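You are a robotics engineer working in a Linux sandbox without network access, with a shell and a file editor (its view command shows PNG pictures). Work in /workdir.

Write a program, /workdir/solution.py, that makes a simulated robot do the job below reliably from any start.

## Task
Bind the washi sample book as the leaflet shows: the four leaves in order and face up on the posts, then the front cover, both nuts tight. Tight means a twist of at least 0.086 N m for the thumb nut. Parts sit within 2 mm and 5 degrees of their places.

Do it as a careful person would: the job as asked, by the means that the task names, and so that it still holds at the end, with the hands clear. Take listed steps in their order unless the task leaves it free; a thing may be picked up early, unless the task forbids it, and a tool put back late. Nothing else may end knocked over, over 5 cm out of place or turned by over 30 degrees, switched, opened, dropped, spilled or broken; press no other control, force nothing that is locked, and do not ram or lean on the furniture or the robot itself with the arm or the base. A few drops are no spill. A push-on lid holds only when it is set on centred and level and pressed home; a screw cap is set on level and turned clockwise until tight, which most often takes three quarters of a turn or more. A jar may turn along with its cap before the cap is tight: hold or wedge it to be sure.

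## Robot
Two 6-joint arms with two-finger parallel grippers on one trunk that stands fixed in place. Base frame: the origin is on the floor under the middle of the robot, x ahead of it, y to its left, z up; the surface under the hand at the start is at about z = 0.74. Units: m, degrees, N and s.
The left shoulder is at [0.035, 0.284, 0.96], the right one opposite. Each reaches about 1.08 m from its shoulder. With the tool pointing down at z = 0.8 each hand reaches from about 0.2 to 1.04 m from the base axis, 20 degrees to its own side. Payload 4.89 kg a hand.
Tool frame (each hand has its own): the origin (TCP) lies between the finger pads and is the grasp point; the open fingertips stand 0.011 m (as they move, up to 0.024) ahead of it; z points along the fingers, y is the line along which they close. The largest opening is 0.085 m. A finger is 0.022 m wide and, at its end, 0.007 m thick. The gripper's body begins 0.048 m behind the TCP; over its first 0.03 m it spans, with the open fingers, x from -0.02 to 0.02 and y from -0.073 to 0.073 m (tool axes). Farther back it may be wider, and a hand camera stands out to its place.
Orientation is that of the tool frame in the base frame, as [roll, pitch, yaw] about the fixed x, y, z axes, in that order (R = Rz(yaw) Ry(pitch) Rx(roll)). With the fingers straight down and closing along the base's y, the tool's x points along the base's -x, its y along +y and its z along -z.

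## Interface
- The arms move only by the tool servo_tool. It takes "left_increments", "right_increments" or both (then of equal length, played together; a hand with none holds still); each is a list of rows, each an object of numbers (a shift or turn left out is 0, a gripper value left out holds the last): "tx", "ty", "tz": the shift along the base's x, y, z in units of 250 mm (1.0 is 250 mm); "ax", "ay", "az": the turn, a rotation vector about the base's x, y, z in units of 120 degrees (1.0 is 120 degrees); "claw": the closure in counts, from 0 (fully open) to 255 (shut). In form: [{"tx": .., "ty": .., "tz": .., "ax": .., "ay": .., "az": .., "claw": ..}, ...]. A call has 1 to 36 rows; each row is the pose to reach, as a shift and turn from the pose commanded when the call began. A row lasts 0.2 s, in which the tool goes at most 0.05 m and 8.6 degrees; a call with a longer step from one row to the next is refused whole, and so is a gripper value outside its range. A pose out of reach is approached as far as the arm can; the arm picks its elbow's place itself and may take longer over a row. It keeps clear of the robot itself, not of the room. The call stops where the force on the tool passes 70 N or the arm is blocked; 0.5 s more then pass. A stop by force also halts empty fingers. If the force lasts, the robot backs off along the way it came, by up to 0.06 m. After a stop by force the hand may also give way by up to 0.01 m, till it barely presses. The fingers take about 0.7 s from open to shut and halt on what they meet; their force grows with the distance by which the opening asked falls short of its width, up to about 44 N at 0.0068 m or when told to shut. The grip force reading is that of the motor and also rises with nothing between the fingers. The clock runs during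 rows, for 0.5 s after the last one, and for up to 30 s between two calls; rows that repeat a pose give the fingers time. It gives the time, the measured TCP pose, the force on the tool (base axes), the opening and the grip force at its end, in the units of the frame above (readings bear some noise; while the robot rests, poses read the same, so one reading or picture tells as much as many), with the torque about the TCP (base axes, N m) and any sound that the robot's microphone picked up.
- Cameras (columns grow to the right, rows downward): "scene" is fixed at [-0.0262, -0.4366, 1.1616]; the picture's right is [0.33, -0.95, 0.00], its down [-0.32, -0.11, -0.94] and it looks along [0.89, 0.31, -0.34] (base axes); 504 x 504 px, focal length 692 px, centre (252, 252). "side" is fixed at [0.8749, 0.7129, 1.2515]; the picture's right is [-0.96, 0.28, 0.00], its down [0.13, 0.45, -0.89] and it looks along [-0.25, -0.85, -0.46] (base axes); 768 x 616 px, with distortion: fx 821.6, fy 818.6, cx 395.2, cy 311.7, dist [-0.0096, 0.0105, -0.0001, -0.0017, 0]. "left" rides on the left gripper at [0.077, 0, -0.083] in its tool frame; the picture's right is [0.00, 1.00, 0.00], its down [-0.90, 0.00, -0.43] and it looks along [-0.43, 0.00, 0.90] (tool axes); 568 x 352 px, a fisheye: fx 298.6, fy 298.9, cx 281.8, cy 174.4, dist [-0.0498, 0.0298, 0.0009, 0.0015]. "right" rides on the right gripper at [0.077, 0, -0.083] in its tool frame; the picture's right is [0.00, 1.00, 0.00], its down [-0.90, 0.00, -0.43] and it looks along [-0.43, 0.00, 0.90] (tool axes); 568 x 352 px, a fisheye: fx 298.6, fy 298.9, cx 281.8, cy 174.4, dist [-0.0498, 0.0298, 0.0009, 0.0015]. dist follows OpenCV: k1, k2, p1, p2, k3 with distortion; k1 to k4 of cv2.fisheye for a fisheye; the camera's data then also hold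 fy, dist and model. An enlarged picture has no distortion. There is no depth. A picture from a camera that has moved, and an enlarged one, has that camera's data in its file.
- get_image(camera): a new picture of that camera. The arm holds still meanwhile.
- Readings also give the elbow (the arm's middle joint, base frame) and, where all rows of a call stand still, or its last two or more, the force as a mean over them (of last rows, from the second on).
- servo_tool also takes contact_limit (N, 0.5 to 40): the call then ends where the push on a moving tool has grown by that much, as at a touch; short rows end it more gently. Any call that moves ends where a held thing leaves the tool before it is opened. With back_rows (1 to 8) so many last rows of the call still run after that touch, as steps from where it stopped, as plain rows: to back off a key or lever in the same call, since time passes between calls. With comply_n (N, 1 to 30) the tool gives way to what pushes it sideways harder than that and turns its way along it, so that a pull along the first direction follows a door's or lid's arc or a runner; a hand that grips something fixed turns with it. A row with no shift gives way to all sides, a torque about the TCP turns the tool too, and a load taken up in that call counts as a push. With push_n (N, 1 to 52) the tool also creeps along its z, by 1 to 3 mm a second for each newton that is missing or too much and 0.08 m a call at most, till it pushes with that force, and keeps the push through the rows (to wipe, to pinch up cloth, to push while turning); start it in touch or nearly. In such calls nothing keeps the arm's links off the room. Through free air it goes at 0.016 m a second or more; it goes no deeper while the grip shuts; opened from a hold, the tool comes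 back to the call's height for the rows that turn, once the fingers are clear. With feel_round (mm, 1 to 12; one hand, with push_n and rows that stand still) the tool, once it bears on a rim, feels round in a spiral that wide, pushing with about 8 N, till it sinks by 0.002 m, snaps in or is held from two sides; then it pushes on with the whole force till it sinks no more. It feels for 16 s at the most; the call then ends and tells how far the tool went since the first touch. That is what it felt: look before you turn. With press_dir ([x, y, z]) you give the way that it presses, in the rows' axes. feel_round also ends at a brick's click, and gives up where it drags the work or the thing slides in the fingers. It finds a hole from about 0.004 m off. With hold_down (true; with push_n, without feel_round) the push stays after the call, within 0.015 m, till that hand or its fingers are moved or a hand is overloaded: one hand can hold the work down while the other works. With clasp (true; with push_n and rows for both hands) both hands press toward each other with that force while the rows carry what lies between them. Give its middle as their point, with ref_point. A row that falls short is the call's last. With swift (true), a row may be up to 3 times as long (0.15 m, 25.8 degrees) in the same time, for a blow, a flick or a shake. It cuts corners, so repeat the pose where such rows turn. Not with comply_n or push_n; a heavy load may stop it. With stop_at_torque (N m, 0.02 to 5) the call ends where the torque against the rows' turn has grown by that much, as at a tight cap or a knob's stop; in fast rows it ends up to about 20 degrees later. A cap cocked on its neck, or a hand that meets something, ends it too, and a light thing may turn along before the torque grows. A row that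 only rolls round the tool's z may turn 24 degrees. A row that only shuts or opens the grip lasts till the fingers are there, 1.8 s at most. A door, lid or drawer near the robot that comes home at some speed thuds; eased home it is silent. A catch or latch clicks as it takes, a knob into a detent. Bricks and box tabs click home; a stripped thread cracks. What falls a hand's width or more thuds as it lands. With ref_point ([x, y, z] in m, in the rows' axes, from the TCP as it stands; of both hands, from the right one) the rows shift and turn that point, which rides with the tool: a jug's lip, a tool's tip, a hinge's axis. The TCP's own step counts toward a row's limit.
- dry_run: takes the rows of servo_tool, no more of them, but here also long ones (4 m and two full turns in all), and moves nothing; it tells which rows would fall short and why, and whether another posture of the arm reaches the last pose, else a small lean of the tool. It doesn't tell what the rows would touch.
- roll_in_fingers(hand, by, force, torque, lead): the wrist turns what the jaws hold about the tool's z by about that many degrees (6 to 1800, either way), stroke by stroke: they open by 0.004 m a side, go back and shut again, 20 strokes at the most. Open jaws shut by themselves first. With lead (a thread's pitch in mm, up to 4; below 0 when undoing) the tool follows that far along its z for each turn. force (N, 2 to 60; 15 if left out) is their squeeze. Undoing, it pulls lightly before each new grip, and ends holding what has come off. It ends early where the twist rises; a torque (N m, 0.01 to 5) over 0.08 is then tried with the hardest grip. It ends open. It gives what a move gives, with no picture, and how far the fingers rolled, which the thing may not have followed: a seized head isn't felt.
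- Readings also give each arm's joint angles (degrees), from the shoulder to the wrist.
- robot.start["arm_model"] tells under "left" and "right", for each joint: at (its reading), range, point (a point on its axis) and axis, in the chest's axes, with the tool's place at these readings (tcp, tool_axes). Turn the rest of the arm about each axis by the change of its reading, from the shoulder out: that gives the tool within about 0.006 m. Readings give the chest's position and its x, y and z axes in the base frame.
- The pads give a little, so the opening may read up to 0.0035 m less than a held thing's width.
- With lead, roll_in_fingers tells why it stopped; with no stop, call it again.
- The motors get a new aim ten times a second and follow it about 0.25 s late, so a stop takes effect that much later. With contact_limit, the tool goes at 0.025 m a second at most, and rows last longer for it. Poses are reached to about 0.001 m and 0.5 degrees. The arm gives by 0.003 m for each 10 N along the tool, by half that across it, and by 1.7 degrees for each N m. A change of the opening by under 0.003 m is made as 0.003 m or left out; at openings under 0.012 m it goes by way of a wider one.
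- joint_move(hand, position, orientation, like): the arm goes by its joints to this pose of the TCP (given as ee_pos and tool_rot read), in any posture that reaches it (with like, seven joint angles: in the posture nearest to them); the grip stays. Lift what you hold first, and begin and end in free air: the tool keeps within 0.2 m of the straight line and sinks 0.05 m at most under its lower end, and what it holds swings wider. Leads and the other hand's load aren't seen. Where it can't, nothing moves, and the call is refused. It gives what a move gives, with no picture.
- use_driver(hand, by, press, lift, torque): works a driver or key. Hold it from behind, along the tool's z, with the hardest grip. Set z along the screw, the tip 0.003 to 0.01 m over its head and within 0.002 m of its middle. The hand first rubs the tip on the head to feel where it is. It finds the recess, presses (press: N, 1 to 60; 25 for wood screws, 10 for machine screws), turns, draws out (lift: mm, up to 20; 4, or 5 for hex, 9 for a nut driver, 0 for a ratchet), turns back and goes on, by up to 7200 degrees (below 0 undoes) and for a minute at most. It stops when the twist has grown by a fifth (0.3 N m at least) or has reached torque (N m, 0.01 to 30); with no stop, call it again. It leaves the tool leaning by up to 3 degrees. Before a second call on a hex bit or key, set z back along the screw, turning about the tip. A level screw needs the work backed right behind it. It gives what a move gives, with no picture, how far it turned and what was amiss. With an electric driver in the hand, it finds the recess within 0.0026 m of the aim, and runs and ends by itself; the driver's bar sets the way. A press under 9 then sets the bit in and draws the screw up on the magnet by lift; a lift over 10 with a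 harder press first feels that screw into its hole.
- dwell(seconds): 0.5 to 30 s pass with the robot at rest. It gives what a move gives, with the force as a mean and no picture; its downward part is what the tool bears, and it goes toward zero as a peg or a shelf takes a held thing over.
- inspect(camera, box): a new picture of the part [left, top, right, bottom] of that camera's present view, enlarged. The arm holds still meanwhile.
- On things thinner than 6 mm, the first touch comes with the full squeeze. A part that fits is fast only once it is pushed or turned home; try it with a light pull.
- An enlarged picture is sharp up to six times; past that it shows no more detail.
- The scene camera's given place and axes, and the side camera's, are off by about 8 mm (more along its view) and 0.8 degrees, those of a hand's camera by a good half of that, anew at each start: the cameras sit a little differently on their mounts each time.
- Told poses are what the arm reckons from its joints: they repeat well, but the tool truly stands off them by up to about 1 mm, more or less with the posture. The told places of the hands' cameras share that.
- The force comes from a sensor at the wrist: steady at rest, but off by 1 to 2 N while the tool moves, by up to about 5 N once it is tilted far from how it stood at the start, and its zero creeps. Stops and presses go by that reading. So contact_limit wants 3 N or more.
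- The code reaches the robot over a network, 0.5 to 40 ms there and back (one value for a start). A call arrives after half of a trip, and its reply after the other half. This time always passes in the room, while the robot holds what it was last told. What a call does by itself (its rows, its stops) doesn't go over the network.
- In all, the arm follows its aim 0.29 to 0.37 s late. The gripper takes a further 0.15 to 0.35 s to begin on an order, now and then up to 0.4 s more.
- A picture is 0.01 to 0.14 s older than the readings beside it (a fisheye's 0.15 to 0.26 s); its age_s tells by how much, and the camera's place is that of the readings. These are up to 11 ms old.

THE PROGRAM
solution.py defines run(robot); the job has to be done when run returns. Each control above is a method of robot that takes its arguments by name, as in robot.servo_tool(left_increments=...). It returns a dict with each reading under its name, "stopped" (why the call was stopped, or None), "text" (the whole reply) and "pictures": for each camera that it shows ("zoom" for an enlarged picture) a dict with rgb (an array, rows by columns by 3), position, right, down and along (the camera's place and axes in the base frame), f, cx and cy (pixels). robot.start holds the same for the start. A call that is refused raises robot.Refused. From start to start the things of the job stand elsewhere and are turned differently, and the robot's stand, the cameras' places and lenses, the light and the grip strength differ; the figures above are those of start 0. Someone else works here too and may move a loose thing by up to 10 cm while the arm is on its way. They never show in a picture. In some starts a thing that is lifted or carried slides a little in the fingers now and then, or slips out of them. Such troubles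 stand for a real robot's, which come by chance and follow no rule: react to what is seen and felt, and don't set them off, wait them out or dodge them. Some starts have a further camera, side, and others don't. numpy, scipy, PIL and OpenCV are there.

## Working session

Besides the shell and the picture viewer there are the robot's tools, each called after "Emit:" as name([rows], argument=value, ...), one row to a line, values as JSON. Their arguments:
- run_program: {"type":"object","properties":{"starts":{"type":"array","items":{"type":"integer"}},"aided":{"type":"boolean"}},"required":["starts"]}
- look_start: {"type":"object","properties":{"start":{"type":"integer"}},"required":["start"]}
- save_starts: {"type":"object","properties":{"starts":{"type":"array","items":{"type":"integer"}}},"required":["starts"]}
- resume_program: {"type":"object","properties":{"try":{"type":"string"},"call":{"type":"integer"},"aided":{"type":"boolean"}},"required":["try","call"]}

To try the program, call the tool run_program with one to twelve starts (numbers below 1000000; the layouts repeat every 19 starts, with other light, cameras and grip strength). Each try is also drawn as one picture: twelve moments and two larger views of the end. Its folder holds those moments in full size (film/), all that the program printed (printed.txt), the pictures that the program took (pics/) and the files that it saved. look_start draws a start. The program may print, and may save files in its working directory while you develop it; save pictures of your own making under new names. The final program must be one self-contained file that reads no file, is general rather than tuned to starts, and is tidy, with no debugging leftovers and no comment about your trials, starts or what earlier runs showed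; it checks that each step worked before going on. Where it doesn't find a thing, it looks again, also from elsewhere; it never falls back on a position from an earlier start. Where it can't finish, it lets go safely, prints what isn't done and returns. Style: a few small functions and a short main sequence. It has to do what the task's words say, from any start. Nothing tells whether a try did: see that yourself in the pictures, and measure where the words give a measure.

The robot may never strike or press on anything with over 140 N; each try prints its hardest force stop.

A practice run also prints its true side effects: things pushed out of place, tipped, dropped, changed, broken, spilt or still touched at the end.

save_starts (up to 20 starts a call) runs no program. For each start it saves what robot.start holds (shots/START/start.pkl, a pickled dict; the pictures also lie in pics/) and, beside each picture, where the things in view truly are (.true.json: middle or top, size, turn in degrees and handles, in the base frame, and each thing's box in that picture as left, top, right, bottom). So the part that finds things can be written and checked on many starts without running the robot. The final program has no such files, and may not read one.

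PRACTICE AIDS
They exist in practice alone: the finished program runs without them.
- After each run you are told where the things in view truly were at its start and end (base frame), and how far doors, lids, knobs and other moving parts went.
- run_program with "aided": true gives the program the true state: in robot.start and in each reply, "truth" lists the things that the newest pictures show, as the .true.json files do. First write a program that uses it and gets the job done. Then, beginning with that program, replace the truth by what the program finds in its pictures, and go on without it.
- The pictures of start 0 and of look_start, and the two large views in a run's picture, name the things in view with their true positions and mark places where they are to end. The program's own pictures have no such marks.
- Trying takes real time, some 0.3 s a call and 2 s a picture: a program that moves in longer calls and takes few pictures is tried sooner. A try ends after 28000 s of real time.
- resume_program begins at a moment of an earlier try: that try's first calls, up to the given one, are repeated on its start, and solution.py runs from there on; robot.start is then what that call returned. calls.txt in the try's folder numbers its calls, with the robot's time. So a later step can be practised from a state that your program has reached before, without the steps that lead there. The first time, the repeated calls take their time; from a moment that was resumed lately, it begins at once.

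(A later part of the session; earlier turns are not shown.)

```bash
cd /workdir && sed -n 420,830p solution.py
```

```text
CARRY = 32 * MM
WIDE, PLAY, SQUEEZE = 85 * MM, 12 * MM, 3.5 * MM


def downward(at, yaw):
    """A tool pose with the fingers down and the camera toward yaw."""
    return frame(at, yaw, 0, 180)


def finger_length(gap):
    """How far the fingertips stand ahead of the TCP."""
    return np.interp(gap / MM, [8, 18, 32, 50, 65, 85], [24.2, 24.3, 23.6, 21.2, 18.0, 11.4]) * MM


def fingertips(gap):
    return np.array([[x * 11 * MM, y * gap / 2, finger_length(gap)] for x in (-1, 1) for y in (-1, 1)])


def tips_at(point, yaw, lean, gap):
    """A leaning tool pose that has the fingertips round a point, and their lowest corners level with it."""
    tool = downward((0, 0, 0), yaw) @ frame(pitch=lean)
    tips = apply(tool, fingertips(gap))
    return frame(point - np.r_[tips[:, :2].mean(0), tips[:, 2].min()]) @ tool


class Hand:
    """An arm with its gripper and camera. pose is where the tool is, aim where it was sent."""

    def __init__(self, robot, side):
        self.robot, self.side = robot, side
        self.read(robot.start)
        self.aim, self.asked = self.pose, WIDE
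        picture = robot.start["pictures"][side]
        camera = frame(picture["position"])
        camera[:3, :3] = Rotation.from_matrix(np.c_[picture["right"], picture["down"], picture["along"]]).as_matrix()
        self.lens, self.mount = View(picture, camera), inverse(self.pose) @ camera
        self.mat, self.stop = MAT_GUESS, ""
        self.held = self.home = None

    def read(self, reply):
        roll, pitch, yaw = reply[self.side + "_tool_rot"]
        self.pose = frame(reply[self.side + "_ee_pos"], yaw, pitch, roll)
        self.gap = reply[self.side + "_finger_gap"]

    def level(self, pose, height):
        """A pose laid level at a height over the mat, as this arm reckons it."""
        return frame((*pose[:2, 3], self.mat + height), heading(pose))

    def clearance(self, pose):
        """How high the fingertips are over the mat at a pose of the tool."""
        return apply(pose, fingertips(self.gap))[:, 2].min() - self.mat

    def posture(self, pose):
        """How far the arm stretches for a pose, its bearing, and the last joint's twist."""
        offset = 0.134 if self.side == "left" else -0.134
        wrist = pose[:3, 3] - WRIST * pose[:3, 2] - FIRST_JOINTS[self.side]
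        bearing = np.arctan2(wrist[1], wrist[0]) + np.arcsin(offset / max(np.hypot(*wrist[:2]), 0.14))
        across = np.array([-np.sin(bearing), np.cos(bearing), 0])
        reach = np.linalg.norm(wrist - 0.1 * unit(np.cross(pose[:3, 2], across)) + offset * across)
        return reach, np.degrees(bearing), wrapped(heading(pose) - 180 - np.degrees(bearing))

    def twisted(self, at, twist):
        """The downward pose at a point that gives the last joint this twist."""
        return downward(at, self.posture(downward(at, 0))[1] + 180 + twist)

    def strain(self, poses):
        """Grows toward the arm's limits, and is over 1 where a pose is beyond them."""
        postures = np.array([self.posture(pose) for pose in poses])
        return max(postures[:, 0].max() / FULL_REACH, 0.5 + 0.5 * abs(postures[:, 2]).max() / FULL_TWIST)

    def path(self, goal, pace):
        """Poses from the present aim to a goal. They turn the way that keeps the last joint in its range,
        and come nearer to the robot where a leaning tool would swing the wrist out of reach."""
        turn = sum(self.posture(goal)[1:]) - sum(self.posture(self.aim)[1:])
        if abs(wrapped(turn)) < 4:
            turn = wrapped(turn)
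        rest = Rotation.from_matrix(self.aim[:3, :3].T @ (frame(yaw=-turn) @ goal)[:3, :3]).as_rotvec()
        shift = goal[:3, 3] - self.aim[:3, 3]
        swing = WRIST * np.radians(max(tilt(self.aim), tilt(goal))) * np.radians(abs(turn))
        rows = max((np.linalg.norm(shift) + swing) / pace, (abs(turn) + np.degrees(np.linalg.norm(rest))) / 8.3)
        speeds = np.ones(1) if rows <= 1 else np.r_[1 / 3, 2 / 3, np.ones(int(rows)), 2 / 3, 1 / 3]
        poses, farthest = [], max(FULL_REACH, self.posture(self.aim)[0], self.posture(goal)[0])
        for share in np.cumsum(speeds) / speeds.sum():
            pose = frame(yaw=share * turn) @ self.aim @ screw(np.r_[0, 0, 0, share * rest])
            pose[:3, 3] = self.aim[:3, 3] + share * shift
            reach, bearing, _ = self.posture(pose)
            pose[:3, 3] -= 1.2 * max(reach - farthest, 0) * frame(yaw=bearing)[:3, 0]
            poses.append(pose)
        return poses

    def play(self, poses, gap=None, **options):
        """Goes through poses in one call; true if nothing stopped the hand."""
        rows = []
        for pose in poses:
            turn = Rotation.from_matrix(pose[:3, :3] @ self.aim[:3, :3].T).as_rotvec(degrees=True)
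            values = np.r_[(pose[:3, 3] - self.aim[:3, 3]) / 0.25, turn / 120].tolist()
            rows.append(dict(zip(("tx", "ty", "tz", "ax", "ay", "az"), values)))
        if gap is not None:
            self.asked = gap
            rows[0]["claw"] = int(np.clip((85.2 - gap / MM) / 0.3345, 0, 255))
        reply = self.robot.servo_tool(**{self.side + "_increments": rows}, **options)
        self.read(reply)
        self.stop = reply["stopped"] or ""
        arrived = not self.stop and not any("out of reach" in key for key in reply)
        self.aim = poses[-1] if arrived else self.pose
        return arrived

    def move(self, goal, gap=None, pace=45 * MM, rest=0, **options):
        poses = self.path(goal, pace) + [goal] * rest
        return all(self.play(poses[k:k + 36], gap, **options) for k in range(0, len(poses), 36))

    def roll(self, degrees, step, lead=0.0, **options):
        """Turns clockwise about the tool's own axis, advancing by lead for each turn."""
        angles = np.linspace(0, degrees, int(abs(degrees) / step) + 2)[1:]
        return self.play([self.aim @ frame((0, 0, lead * angle / 360), angle) for angle in angles], **options)

    def rise(self, height, pace=45 * MM):
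        """Goes straight up till the TCP is at least that high."""
        if self.aim[2, 3] < height:
            self.move(lifted(self.aim, height - self.aim[2, 3]), pace=pace)

    def lower(self, depth, pace=2 * MM):
        """Goes straight down; true if it met nothing on the way."""
        start = self.aim
        free = self.move(lifted(start, -depth), pace=pace, rest=1, contact_limit=3)
        if not free:
            self.aim = lifted(start, self.pose[2, 3] - start[2, 3])
        return free

    def set_gap(self, gap):
        self.play([self.aim] * 4, gap)

    def holding(self):
        return self.gap > self.asked + 1.5 * MM

    def cant(self):
        """By how many degrees the held part slopes from one finger to the other."""
        return -np.degrees(np.arcsin(self.held[1, 2])) * np.sign(self.held[1, 1])

    def take(self, place, width, home):
        """Closes on a part that lies between the fingers and lifts it; false if they did not close on it."""
        self.set_gap(width - SQUEEZE)
        if abs(self.gap - width) > 1.8 * MM:
            self.set_gap(width + PLAY / 2)
            return False
        self.home, self.held = home, inverse(self.pose) @ place
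        self.rise(self.aim[2, 3] + CARRY - self.clearance(self.pose), 10 * MM)
        return True

    def carry(self, goal):
        """Brings the held part to rest at a pose; true if it got there and is still in the fingers."""
        return self.holding() and self.move(goal @ inverse(self.held), pace=30 * MM, rest=2) and self.holding()

    def aim_load(self, goal):
        """Brings the held part to a pose and takes out the error with which the arm arrives."""
        self.carry(goal)
        for _ in range(3):
            error = (goal - self.pose @ self.held)[:3, 3]
            if np.linalg.norm(error[:2]) < 0.5 * MM:
                break
            self.move(frame(error * [1, 1, 0]) @ self.aim, rest=1)

    def let_go(self):
        self.set_gap(min(self.gap + PLAY, WIDE))

    def put_back(self):
        """Sets down what the hand still holds where it belongs, and goes clear."""
        if self.holding():
            self.rise(self.aim[2, 3] + CARRY + 10 * MM - self.clearance(self.pose), 10 * MM)
            self.carry(self.level(self.home, CARRY + 20 * MM) @ frame(roll=self.cant()))
        if self.holding():
            self.lower((self.pose @ self.held)[2, 3] - self.home[2, 3], 3 * MM)
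            self.let_go()
        self.rise(self.mat + 0.08)

    def park(self):
        if np.linalg.norm(self.aim[:3, 3] - PARKS[self.side]) > 0.02:
            self.rise(self.mat + 0.11)
            self.move(downward(PARKS[self.side], 180))

    def look(self, points=None):
        """A picture by the hand's camera, enlarged round the points if some are given."""
        if points is None:
            picture = self.robot.get_image(camera=self.side)["pictures"][self.side]
        else:
            pixels = self.lens.project(points, self.pose @ self.mount)
            size = np.array(self.lens.rgb.shape[1::-1])
            low = np.clip(pixels.min(0) - 14, 0, size - 40)
            box = np.r_[low, np.clip(pixels.max(0) + 14, low + 40, size)].astype(int).tolist()
            picture = self.robot.inspect(camera=self.side, box=box)["pictures"]["zoom"]
        return View(picture, self.pose @ self.mount)


# ---------------------------------------------------------------- finding things

WORK_MIDDLE = (0.65, 0, 0)
VIEWPOINTS = [("left", (0.70, 0.12, 1.02), 135), ("right", (0.52, -0.08, 1.02), 135),
              ("left", (0.62, 0.02, 1.04), 200), ("right", (0.46, -0.20, 1.04), 180),
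              ("left", (0.72, 0.20, 1.00), 100), ("right", (0.50, 0.00, 1.02), 240)]
TIPPINGS = [(0, 0), (0, -16), (0, 16), (-8, 0), (8, 0)]
ATTEMPTS = 18
CLEAR, DOUBTFUL = 0.62, 0.45  # how much a wide picture has to resemble a sheet


class Unfinished(Exception):
    pass


class Desk:
    """The hands, and what is known of the things before them. book is the back cover's pose."""

    def __init__(self, robot):
        self.hands = {side: Hand(robot, side) for side in ("left", "right")}
        self.surveys, self.fresh = [], []
        self.mat = self.book = None
        self.bound, self.homes = [BACK], {}
        self.setbacks = 0

    def attempts(self):
        """Counts the attempts at one step of the job."""
        for count in range(ATTEMPTS):
            self.setbacks = count
            yield count

    def shunned(self, *ways):
        """Which of some ways to avoid for now, so that what has failed twice is tried differently."""
        return [None, *ways][self.setbacks // 2 % (len(ways) + 1)]

    def height(self):
        """How high the top of the stack is over the mat."""
        return sum(part.thickness for part in self.bound)

    def over_stack(self, pose, margin=0.0):
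        return np.all(abs((inverse(self.book) @ pose)[:2, 3]) < np.add([70 * MM, 26 * MM], margin))

    def travel(self, hand, goal, gap=WIDE):
        """Brings an empty hand to rest at a pose over the work, with the other one out of its way."""
        self.hands["left" if hand.side == "right" else "right"].park()
        hand.rise(min(goal[2, 3], hand.mat + 0.06))
        hand.move(goal, gap, rest=2)

    def survey(self):
        """A wide picture from the next viewpoint. It also serves to place the mat."""
        side, at, yaw = VIEWPOINTS[len(self.surveys) % len(VIEWPOINTS)]
        hand = self.hands[side]
        self.travel(hand, downward(at, yaw))
        view = hand.look()
        self.surveys.append(view)
        self.fresh.insert(0, view)
        self.mat = find_mat(self.surveys[:len(VIEWPOINTS)], hand.level(frame(WORK_MIDDLE), 0))
        return view

    def spot(self, view, part, least):
        """Where a wide picture shows a part. Only the mat counts, for the leaflet shows the parts too."""
        poses = search(view, part, lifted(self.mat, (3 if part is BACK else 11) * MM), np.linalg.norm(MAT_SIZE) / 2, 12)
        poses = [pose for pose in poses if np.all(abs((inverse(self.mat) @ pose)[:2, 3]) < MAT_SIZE / 2)]
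        surroundings = (part.points + 12 * MM * part.normals)[part.side < 4]
        return [pose for pose in poses[:4] if (part.round or recognised(view, part, pose, least))
                and cluttered(view, apply(pose, surroundings)).mean() < 0.8][:3 if part.round else 1]

    def sightings(self, part):
        """Rough poses of a part: from the wide pictures at hand, then from new ones taken elsewhere."""
        for view in self.fresh[:2]:
            yield from self.spot(view, part, CLEAR)
        for least in [CLEAR] * 2 + [DOUBTFUL] * len(VIEWPOINTS):
            yield from self.spot(self.survey(), part, least)


def either_way(back):
    """The two poses of the back cover that have the same outline."""
    return back, back @ frame((0, -8 * MM, 0), 180)


def post_contrast(view, back):
    """How much the places of the posts stand out from the back cover's colour."""
    shafts = HOLES[:, None] + np.outer(np.arange(2, 8), [0, 0, MM])
    plain = np.median(view.colours(view.project(apply(back, BACK.plain))), axis=0)
    return np.mean(1 - likeness(view.colours(view.project(apply(back, shafts))), plain))


def measure(view, part, guess, heights, tippings=(None,)):
    """A sheet's exact pose near a guess, or None. Its top is at about one of the heights, and it is tipped about
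    as one of the tippings (pitch and roll) says; for None it is taken to be level."""
    starts = [pose for height in heights for pose in search(view, part, frame((*guess[:2, 3], height)), 25 * MM, 1)]
    starts.sort(key=lambda pose: -resemblance(view, part, pose))
    starts.append(frame((*guess[:2, 3], heights[0]), heading(guess)))
    best, best_share = None, 0.45
    for tipping, start in itertools.product(tippings, starts):
        pose, shares = fit(view, part, start @ frame((0, 0, 0), 0, *tipping or (0, 0)), lean=FREE if tipping else LEVEL)
        if outlined(shares) and shares.mean() > best_share and recognised(view, part, pose):
            best, best_share = pose, shares.mean()
        if best_share > 0.75:
            break
    return best


def see_book(desk, hand, view, guess):
    """Takes the book's pose from its top sheet and the tips of its posts; false if it is not near the guess."""
    top = measure(view, desk.bound[-1], guess, [hand.mat + desk.height()])
    if top is None or abs(top[2, 3] - hand.mat - desk.height()) > 3 * MM:
        return False
    if desk.bound[-1] is BACK:
        top = max(either_way(top), key=lambda pose: pose[:3, 0] @ desk.book[:3, 0])
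    length = BACK.thickness + POST_HEIGHT - desk.height()
    tips = apply(levelled(top), HOLES + [0, 0, length])
    for tip in tips:
        found, margin = find_post(view, tip, length)
        if margin > 1.5 and np.linalg.norm(found - tip) < 1.5 * MM:
            tip[:] = found
    spine = frame(tips.mean(0), np.degrees(np.arctan2(*(tips[1] - tips[0])[1::-1])))
    desk.book = spine @ frame(-HOLES.mean(0) - [0, 0, POST_HEIGHT])
    return True


def book_viewpoint(desk, hand, book):
    """A tool pose from which the camera sees the whole book, clear of the fingers."""
    def cost(yaw):
        strain = hand.strain([poses[yaw]])
        return strain if strain > 0.96 or yaw == desk.shunned(*poses) else strain - 1

    above = hand.level(book, 64 * MM)
    poses = {yaw: above @ downward((0, 0, 0), yaw) @ frame((-45 * MM, 0, 0)) for yaw in (-90, 90)}
    return poses[min(poses, key=cost)]


def check_book(desk, guess):
    """Looks at the book with an empty hand; true if it is near the guess."""
    hand = min(desk.hands.values(), key=lambda hand: hand.strain([book_viewpoint(desk, hand, guess)]))
    desk.travel(hand, book_viewpoint(desk, hand, guess))
    return see_book(desk, hand, hand.look(apply(hand.level(guess, desk.height()), 1.3 * BACK.points)), guess)


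def obstruction(desk, view, footprint):
    """0 where the fingers have room to go down on some points, and more the less room they have."""
    to_posts = np.linalg.norm(footprint[:, None, :2] - apply(desk.book, HOLES)[:, :2], axis=-1)
    return cluttered(view, footprint).mean() + np.interp(to_posts.min() / MM, [6, 13], [1, 0])


def take_stock(desk):
    """When things may have moved: empties the hands, forgets the old wide pictures and finds the book again."""
    for hand in desk.hands.values():
        hand.put_back()
    desk.fresh = []
    elsewhere = (guess for _ in range(3) for guess in desk.spot(desk.survey(), desk.bound[-1], DOUBTFUL))
    for guess in itertools.chain([desk.book], elsewhere):
        if check_book(desk, guess):
            return


def calibrate(desk, hand, guess):
    """Finds how the camera sits on a hand, and how high the mat is, by looking at the back cover from five places
    and touching it. Gives the cover's pose, or None."""
    seen, back = [], hand.level(guess, BACK.thickness)
    for twist, aside in ((-80, -40), (-80, 40), (0, 0), (80, 40), (80, -40)):
        above = hand.twisted(apply(hand.level(back, 63 * MM), (0, -4 * MM, 0)), twist)
        desk.travel(hand, above @ frame((-20 * MM, aside * MM, 0)) if twist else above)
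        view = hand.look(apply(back, 1.2 * BACK.points))
        back = measure(view, BACK, back, back[2, 3] + np.array([0, -12, 12]) * MM, [(0, 0)])
        if back is None:
            return None
        back = max(either_way(back), key=lambda pose: post_contrast(view, pose))
        seen.append(Edges(view, BACK, back, 0.5 * MM))
        if not twist:
            hand.set_gap(NUT.width)
            if hand.lower(60 * MM, 3 * MM):
                return None
            height = hand.pose[2, 3] - finger_length(NUT.width)
    start = frame((*back[:2, 3], height), heading(back))

    def errors(x):
        return np.concatenate([edges.errors(start @ screw(x[6:]), edges.view.pose @ screw(x[:6])) for edges in seen])

    x = np.zeros(12)
    for scale in (20, 5, 1, 0.5):
        x = solve(errors, x, [0.01] * 6 + [0.03, 0.03, 1e-7, 0.002, 0.002, 0.2], scale)
    if np.percentile(abs(errors(x)), 80) > 1.5:
        return None
    hand.mount, hand.mat = hand.mount @ screw(x[:6]), height - BACK.thickness
    return levelled(start @ screw(x[6:]))


def prepare(desk):
    for hand in desk.hands.values():
        backs = (calibrate(desk, hand, guess) for guess in desk.sightings(BACK))
        desk.book = next((back for back in backs if back is not None), None)
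        if desk.book is None:
            raise Unfinished("the back cover was not found")
    desk.fresh = []


# ---------------------------------------------------------------- putting sheets on the posts

BITE = 5 * MM
PUSH = 35 * MM
# Where on its edges a sheet can be pushed (mm), and which way (degrees).
BRINKS = [(-70, 0, 0), (70, 0, 180), *((x, *side) for x in (0, -40, 40) for side in ((25, -90), (-30, 90)))]
NUDGES = np.array([(0, 0, 0), (1, 0, 0), (-1, 0, 0), (0, 0.8, 0), (0, -0.8, 0)]) * MM


def sheet_grip(part, flip, lean, along):
    """The tool's pose in a sheet's frame: across its width, with the fingertips just below it."""
    return tips_at((along * MM, 0, -BITE), flip, lean, part.width)


def beside(desk, hand, grip):
    """Where to hold a sheet so that the camera shows it and the book together."""
    camera = grip @ hand.mount
    in_focus = camera[0, 3] - (camera[2, 3] + CARRY) * camera[0, 2] / camera[2, 2] + 8 * MM * np.sign(grip[0, 0])
    return hand.level(desk.book, CARRY + BITE) @ frame((-in_focus, -78 * MM, 0))
```

```bash
cd /workdir && sed -n 830,1260p solution.py
```

```text
def lack_of_room(desk, hand, view, place, along):
    """0 where the fingers can go down on both sides of a sheet and past it."""
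    footprint = apply(place, grid(range(along - 12, along + 13, 4), [-36, -33, -30, -27, 27, 30, 33, 36]))
    return obstruction(desk, view, footprint) + 0.1 * (footprint[:, 2].min() < hand.mat + BITE + 1 * MM)


def plan_grip(desk, part, place, hands, view=None):
    """The hand and the grip that serve best where a sheet lies, over the book and, if it has to go back, at its rest.
    Where the fingers cannot go down past the sheet, the tool leans: their corners still bite its edges."""
    def cost(hand, flip, lean, along):
        grip = sheet_grip(part, flip, lean, along)
        stations = [hand.level(place, 0), hand.level(place, 60 * MM), desk.book, beside(desk, hand, grip)]
        strain = hand.strain([pose @ grip for pose in stations])
        strain_at_rest = hand.strain([hand.level(desk.homes.get(part, place), 50 * MM) @ grip])
        upright = crowding[along] > 0.03 and abs(lean) < 18
        low_corner = along - 13 * np.sign(round(grip[2, 0] * grip[0, 0], 3))
        return (1000 * max(strain - 1, 0) + 20 * max(strain_at_rest - 1, 0) + strain
                + 3 * crowding[along] + 2 * crowding[low_corner] + 3 * upright + (flip == desk.shunned(0, 180))
                + abs(lean) / (20 if lean < 0 else 40) + abs(along) / 100)

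    spots = [along for along in range(-52, 53, 13) if part.tab is None or abs(along - part.tab) > 29]
    crowding = {along: lack_of_room(desk, hands[0], view, place, along) if view else 0 for along in range(-65, 66, 13)}
    choices = itertools.product(hands, (0, 180), range(-30, 31, 6), spots)
    hand, *grip = min(choices, key=lambda choice: cost(*choice))
    return hand, sheet_grip(part, *grip)


def find_sheet(desk, part):
    """Brings a hand over a sheet; gives the hand, its picture and the sheet's pose."""
    for guess in desk.sightings(part):
        hand, grip = plan_grip(desk, part, guess, list(desk.hands.values()))
        desk.travel(hand, hand.level(guess, 57 * MM) @ grip)
        view = hand.look(apply(guess, 1.4 * part.points))
        place = measure(view, part, guess, hand.mat + np.array([16, 9, 2]) * MM, TIPPINGS)
        if place is not None:
            return hand, view, levelled(place) if tilt(place) < 1.5 else place
    raise Unfinished(f"the {part.name} was not found")


def pick_sheet(desk, hand, part, view, place, home):
    """Takes a sheet by its long edges; false if it lies so that the fingers do not get it.
    Over the book they stay above the bound sheets, which would otherwise come off with it."""
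    on_rest = abs(apply(place, HOLES) - apply(home, HOLES)).max() < 6 * MM and place[2, 3] > hand.mat + 12 * MM
    roll = np.arcsin(place[2, 1])
    width = part.width * np.cos(roll) + part.thickness * abs(np.sin(roll))
    low_edge = lifted(place @ frame(roll=-np.degrees(roll)), -part.width / 2 * abs(np.sin(roll)))
    tool = low_edge @ plan_grip(desk, part, low_edge, [hand], None if on_rest else view)[1]
    if desk.over_stack(tool @ frame((0, 0, finger_length(width))), [15 * MM, 0]):
        tool = lifted(tool, max(hand.mat + desk.height() + 0.6 * MM - apply(tool, fingertips(width))[:, 2].min(), 0))
    depth = CARRY - hand.clearance(tool)
    hand.move(lifted(tool, depth), width + (PLAY if on_rest else 7 * MM), rest=2)
    hand.lower(depth, 4 * MM)
    return hand.take(place, width, home)


def make_room(hand, part):
    """Sweeps the fingers to both sides just over a sheet, so that their backs move aside what is too close to it."""
    hand.rise(hand.aim[2, 3] + 10 * MM)
    hand.set_gap(0.6 * part.width)
    hand.lower(hand.clearance(hand.pose), 3 * MM)
    over = lifted(hand.aim, 1.5 * MM)
    for side in (0, 20, -20, 0):
        hand.move(over @ frame((0, side * MM, 0)), pace=5 * MM, contact_limit=15)


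def book_height(desk, points):
    """How high the book stands over the mat at the highest of some points."""
    local = apply(inverse(desk.book), points)[:, None, :2]
    if np.linalg.norm(local - HOLES[:, :2], axis=-1).min() < 6 * MM:
        return BACK.thickness + POST_HEIGHT
    return desk.height() * np.all(abs(local + (0, 4 * MM)) < (72 * MM, 31 * MM), axis=-1).any()


def push_sheet(desk, hand, view, place):
    """Pushes a sheet by an edge: downhill, toward bare mat, rather nearer than away, and without pushing the book."""
    def levels(brink):
        top, further = apply(brink, [(0, 0, 0), (PUSH, 0, 0)])[:, 2] - hand.mat
        track = apply(brink, grid(range(-28, 37, 4), range(-12, 13, 4)))
        return top, max(min(top, further) - 2.5 * MM, book_height(desk, track) + 0.5 * MM)

    def cost(brink):
        way = (inverse(place) @ brink)[:3, 0]
        room = grid(range(-80, 81, 8), range(-42, 43, 6)) + PUSH * way
        room = room[np.any(abs(room[:, :2]) > [72 * MM, 27 * MM], axis=1)]
        reach = hand.posture(downward(apply(place, PUSH * way), 0))[0]
        off_middle = abs((inverse(brink) @ place)[1, 3])
        return cluttered(view, apply(place, room)).sum() / 300 + 2 * brink[2, 0] + 1.5 * reach + 5 * off_middle

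    brinks = [place @ frame((x * MM, y * MM, 0), yaw) for x, y, yaw in BRINKS]
    for brink in sorted((brink for brink in brinks if np.subtract(*levels(brink)) > 1.5 * MM), key=cost)[:4]:
        top, fingers = levels(brink)
        start = hand.level(brink, CARRY) @ frame((-16 * MM, 0, 0))
        tools = [tips_at(start[:3, 3], heading(start) + yaw, lean, 0)
                 for lean in (0, -15, -30) for yaw in range(0, 360, 90)]
        desk.travel(hand, min(tools, key=lambda pose: max(hand.strain([pose]), 0.97)), 0)
        if not hand.lower(CARRY - fingers, 3 * MM):
            hand.aim = lifted(hand.aim, 0.5 * MM)
        if hand.clearance(hand.pose) < top - 1 * MM:
            hand.move(frame((PUSH + 5 * MM) * start[:3, 0]) @ hand.aim, pace=5 * MM, contact_limit=15)
            return


def thread_sheet(desk, hand, part):
    """Lowers the held sheet over the posts and lets it go there; false if that did not work."""
    for nudge in NUDGES:
        if abs(hand.cant()) > 7 or not hand.carry(beside(desk, hand, inverse(hand.held))):
            return False
        sheet = hand.pose @ hand.held
        view = hand.look(np.r_[apply(sheet, part.points), apply(hand.level(desk.book, desk.height()), BACK.points)])
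        sheet = measure(view, part, sheet, [sheet[2, 3]], TIPPINGS)
        if sheet is None or not see_book(desk, hand, view, desk.book):
            return False
        hand.held = inverse(hand.pose) @ sheet
        if not hand.carry(lifted(desk.book, POST_HEIGHT + part.thickness + 10 * MM)):
            return False
        hand.aim_load(desk.book @ frame(nudge + [0, 0, POST_HEIGHT + part.thickness + 2.5 * MM]))
        hand.lower(hand.clearance(hand.pose) - desk.height() - 1 * MM)
        below_tips = desk.book[2, 3] + POST_HEIGHT - (hand.pose @ hand.held)[2, 3] + part.thickness
        if hand.holding() and below_tips > 1.8 * MM:
            hand.let_go()
            return True
        hand.rise(hand.aim[2, 3] + 12 * MM, 5 * MM)
    return False


def lies_on_stack(desk, hand, part, pose):
    if pose is None:
        return False
    error = inverse(hand.level(desk.book, desk.height() + part.thickness)) @ pose
    return (np.linalg.norm(error[:2, 3]) < 5 * MM and abs(error[2, 3]) < 2 * MM
            and tilt(error) < 2 and abs(heading(error)) < 5)


def see_bound(desk, hand, part):
    """Backs off from a sheet that was let go, and looks whether it has dropped into its place."""
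    hand.move(lifted(hand.aim, 35 * MM), pace=15 * MM, rest=2)
    expected = hand.level(desk.book, desk.height() + part.thickness)
    view = hand.look(apply(expected, 1.1 * part.points))
    return lies_on_stack(desk, hand, part, measure(view, part, expected, [expected[2, 3]]))


def bind(desk, part):
    remedies = itertools.cycle(["make room", "push"])
    for _ in desk.attempts():
        hand, view, place = find_sheet(desk, part)
        home = desk.homes.setdefault(part, place)
        if lies_on_stack(desk, hand, part, place):
            break
        if pick_sheet(desk, hand, part, view, place, home):
            if thread_sheet(desk, hand, part) and see_bound(desk, hand, part):
                break
        elif next(remedies) == "make room" and not desk.over_stack(place, 15 * MM):
            make_room(hand, part)
        else:
            push_sheet(desk, hand, view, place)
        take_stock(desk)
    else:
        raise Unfinished(f"the {part.name} could not be put on the posts")
    desk.bound.append(part)


# ---------------------------------------------------------------- screwing on the nuts

NUT_BITE = 6.5 * MM
PITCH = 0.8 * MM
TIGHT = 0.125


def post_tip(desk, hole):
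    return apply(desk.book, hole + [0, 0, POST_HEIGHT])


def places_on_cover(desk):
    return [desk.book @ frame(at) for at in grid([-45, 0, 45], [0])]


def over_nut(nut):
    """Where the TCP is when the fingers hold a nut by its upper part."""
    return nut[:3, 3] + [0, 0, finger_length(NUT.width) - NUT_BITE]


def see_nut(view, guess):
    """An upright nut's pose close to a guess, or None."""
    nut, shares = fit_nut(view, guess)
    return nut if shares.min() > 0.6 else None


def floor_under(desk, hand, pose):
    """The level frame under a pose: on the front cover, or else on the mat."""
    return hand.level(frame(pose[:3, 3]), desk.height() if desk.over_stack(pose) else 0)


def look_down(desk, hand, guess, other_post):
    """Looks at a place from straight above; gives the picture, and a nut that is not on the other post or None."""
    floor = floor_under(desk, hand, guess)
    desk.travel(hand, hand.twisted(floor[:3, 3] + [0, 0, 0.17], 0) @ frame(pitch=25) @ frame(-hand.mount[:3, 3]))
    view = hand.look(apply(floor, 4 * NUT.points))
    return view, next((nut for nut in nuts_below(view, floor, 35 * MM) if distance(nut, other_post) > 6 * MM), None)


def find_nut(desk, hole, suspects):
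    """Looks for a nut for a post, first at the suspected places; gives the hand, its picture and the nut's pose."""
    other_post = desk.book @ frame(hole * [-1, 1, 1])
    for guess in itertools.chain(suspects, desk.sightings(NUT), places_on_cover(desk)):
        if distance(guess, other_post) < 14 * MM:
            continue
        stations = guess[:3, 3], post_tip(desk, hole)
        hand = min(desk.hands.values(), key=lambda hand: hand.strain(
            [book_viewpoint(desk, hand, desk.book), *(hand.twisted(at, 0) for at in stations)]))
        view, nut = look_down(desk, hand, guess, other_post)
        if nut is not None and distance(nut, guess) > 12 * MM:
            view, nut = look_down(desk, hand, nut, other_post)
        if nut is not None:
            return hand, view, nut
    raise Unfinished("no nut was found")


def axis_heading(nut):
    """Where the flat face of a lying nut looks."""
    return np.degrees(np.arctan2(nut[1, 2], nut[0, 2]))


def plan_nut_grip(desk, hand, view, nut):
    """Where the fingers have most room to take a nut: the pose it would have standing, the tool's, and its width."""
    def cost(yaw, width, offset):
        tool = downward(top, yaw) @ frame((offset * MM, 0, 0))
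        beside_nut = np.outer([-1, 1], width / 2 / MM + np.array([4, 8, 12])).flat
        return (obstruction(desk, view, apply(tool, grid(range(-12, 13, 4), list(beside_nut))))
                + abs(hand.posture(tool)[2]) / 2000 + abs(offset) / 150 + (hand.strain([tool]) > 1))

    top = floor_under(desk, hand, nut @ frame((0, 0, -NUT.thickness / 2)))[:3, 3] + [0, 0, NUT.thickness]
    if tilt(nut) < 45:
        ways = [(heading(hand.twisted(top, twist)), NUT.width) for twist in range(-165, 166, 15)]
    else:
        ways = [(axis_heading(nut) + 90 * k, NUT.thickness if k % 2 else NUT.width) for k in range(4)]
    choices = [(*way, offset) for way in ways for offset in (0, -6, 6)]
    yaw, width, offset = min(choices, key=lambda choice: cost(*choice))
    return frame(top, yaw), downward(over_nut(frame(top)), yaw) @ frame((offset * MM, 0, 0)), width


def stands_upright(hand, nut):
    """Seen aslant, a nut's bore lies in the middle of its rim only if its flat face is up."""
    view = hand.look(apply(nut, 3 * NUT.points))
    return any(see_nut(view, lifted(nut, rise * MM)) is not None for rise in (0, 6, -6))


def pick_nut(hand, place, tool, width, home):
    hand.move(lifted(tool, 20 * MM), width + PLAY, rest=1)
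    hand.lower(20 * MM, 5 * MM)
    return hand.take(place, width, home)


def tip_over(desk, nut, yaw):
    """Gives a nut that lies on its side or upside down a quarter turn toward upright."""
    def tool(height, yaw, lean):
        return (downward(middle + [0, 0, height], yaw) @ frame(pitch=lean)
                @ frame((-3 * MM, 0, 1 * MM - finger_length(NUT.width))))

    lying = tilt(nut) > 45
    middle = apply(nut, (0, 0, -KNURL / 2 if lying else KNURL / 2 - NUT.thickness))
    grip = tool(0, axis_heading(nut) if lying else yaw, -30)
    hand, release = min(((hand, tool(CARRY, heading(hand.twisted(middle, twist)), 50))
                         for hand in desk.hands.values() for twist in (-90, 90)),
                        key=lambda choice: choice[0].strain([grip, choice[1]]))
    desk.travel(hand, lifted(grip, 30 * MM), NUT.width + PLAY)
    hand.lower(30 * MM, 4 * MM)
    if hand.take(frame(middle), NUT.width, frame(middle)) and hand.carry(release @ hand.held):
        hand.lower(hand.clearance(hand.pose), 3 * MM)
        hand.let_go()


def sight_post(desk, hand, hole):
    """Brings the held nut beside a post and measures both in one picture; gives the pose of its tip, or None."""
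    viewpoint = book_viewpoint(desk, hand, desk.book)
    if not hand.carry(viewpoint @ hand.held):
        return None
    if not see_book(desk, hand, hand.look(apply(hand.level(desk.book, desk.height()), 1.3 * BACK.points)), desk.book):
        return None
    tip, length = post_tip(desk, hole), BACK.thickness + POST_HEIGHT - desk.height()
    if not hand.carry(frame(tip, heading(viewpoint)) @ frame((-16 * MM, 0, NUT.thickness + 6 * MM))):
        return None
    view = hand.look(np.r_[apply(hand.pose @ hand.held, NUT.points), tip + NUT.points])
    nut, (found, margin) = see_nut(view, hand.pose @ hand.held), find_post(view, tip, length)
    if nut is None or margin < 1.4:
        return None
    hand.held = inverse(hand.pose) @ nut @ frame(yaw=heading(viewpoint) - heading(nut))
    return frame(found, heading(viewpoint))


def set_nut(desk, hand, hole):
    """Sets the held nut on a post; gives its pose there, or None. Once it has touched the post it is let go there
    in any case, for the thread may have caught, and then the book would come away with it."""
    tip = sight_post(desk, hand, hole)
    if tip is None:
        return None
    for nudge in NUDGES:
        hand.aim_load(tip @ frame(nudge + [0, 0, NUT.thickness + 2.5 * MM]))
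        hand.lower(8 * MM, 1.5 * MM)
        nut = hand.pose @ hand.held
        if not hand.holding():
            return None
        if nut[2, 3] < tip[2, 3] + NUT.thickness - 1 * MM:
            break
    hand.let_go()
    return nut


def stroke(hand, nut, gap, press, degrees, step, torque):
    """Turns a nut once by the wrist. The press keeps the book from turning along. True if the torque was reached."""
    hand.move(downward(over_nut(nut), heading(hand.aim)), rest=1)
    hand.set_gap(gap)
    hand.play([lifted(hand.aim, -press)] * 2)
    hand.roll(degrees, step, PITCH, stop_at_torque=torque)
    reached = "torque" in hand.stop
    hand.play([hand.pose] * 4, NUT.width + PLAY)
    return reached


def screw_down(desk, hand, nut):
    """Runs a nut down its post and tightens it; true once it is seen to be seated and has twice borne the torque."""
    seat = hand.mat + desk.height() + NUT.thickness
    seated, proofs, misses = False, 0, 0
    for _ in range(30):
        hand.move(downward(over_nut(nut), heading(hand.aim)), NUT.width + PLAY)
        for twist in (155, 100, 45):
            hand.roll(hand.posture(hand.aim)[2] - twist, 23)
            hand.move(hand.aim, rest=1)
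            seen = see_nut(hand.look(apply(nut, 1.3 * NUT.points)), levelled(nut))
            if seen is not None:
                break
        if seen is None or tilt(seen) > 12:
            return False
        nut = seen
        if nut[2, 3] > seat + 2.5 * MM:
            seated, proofs = False, 0
        if proofs == 2:
            return True
        if not seated:
            seated = stroke(hand, nut, NUT.width - SQUEEZE, 4.5 * MM, twist + 150, 8.5, 0.06)
        elif stroke(hand, nut, 0, 7 * MM, 45, 3, TIGHT if misses < 4 else 0.85 * TIGHT):
            proofs += 1
        else:
            misses += 1
            seated = misses % 2 == 1
    return False


def fasten(desk, hole):
    """Screws a nut onto a post. A nut that has fallen over is first brought to a free place and set upright there."""
    suspects = []
    for _ in desk.attempts():
        hand, view, found = find_nut(desk, hole, suspects)
        place, tool, width = plan_nut_grip(desk, hand, view, found)
        home = desk.homes.setdefault(NUT, place)
        desk.travel(hand, lifted(tool, 35 * MM), 50 * MM)
        upright, on_post = tilt(found) < 45 and stands_upright(hand, place), None
        if not upright and distance(place, home) < 25 * MM:
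            tip_over(desk, found, heading(place))
        elif upright and distance(place, desk.book @ frame(hole)) < 4 * MM:
            on_post = lifted(place, 4 * MM)
        elif pick_nut(hand, place, tool, width, home) and upright:
            on_post = set_nut(desk, hand, hole)
        tight = on_post is not None and screw_down(desk, hand, on_post)
        last_place = hand.pose
        take_stock(desk)
        if tight:
            return
        suspects = [last_place, *places_on_cover(desk)] if upright else [home, place]
    raise Unfinished("a nut could not be screwed tight")


def run(robot):
    desk = Desk(robot)
    to_do = [f"the {part.name} on the posts" for part in LEAFLET_ORDER] + ["the first nut", "the second nut"]
    try:
        prepare(desk)
        for part in LEAFLET_ORDER:
            bind(desk, part)
            to_do.pop(0)
        for hole in HOLES:
            fasten(desk, hole)
            to_do.pop(0)
        print("The book is bound and both nuts are tight.")
    except (Unfinished, robot.Refused) as trouble:
        print(f"Stopped: {trouble}. Not done: {', '.join(to_do)}.")
    for hand in desk.hands.values():
        hand.put_back()
        hand.park()
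```

```bash
cd /workdir && wc -l solution.py && grep -c '#D' solution.py; grep -n 'open(\|print(\|truth' solution.py; md5sum solution.py; cp solution.py final_059.py; ls runs | tail -3
```

```text
1218 solution.py
0
1213:        print("The book is bound and both nuts are tight.")
1215:        print(f"Stopped: {trouble}. Not done: {', '.join(to_do)}.")
560a3cfe2e677ab2c508f3da71485dee  solution.py
058_start118
058_start119
058_start120
```

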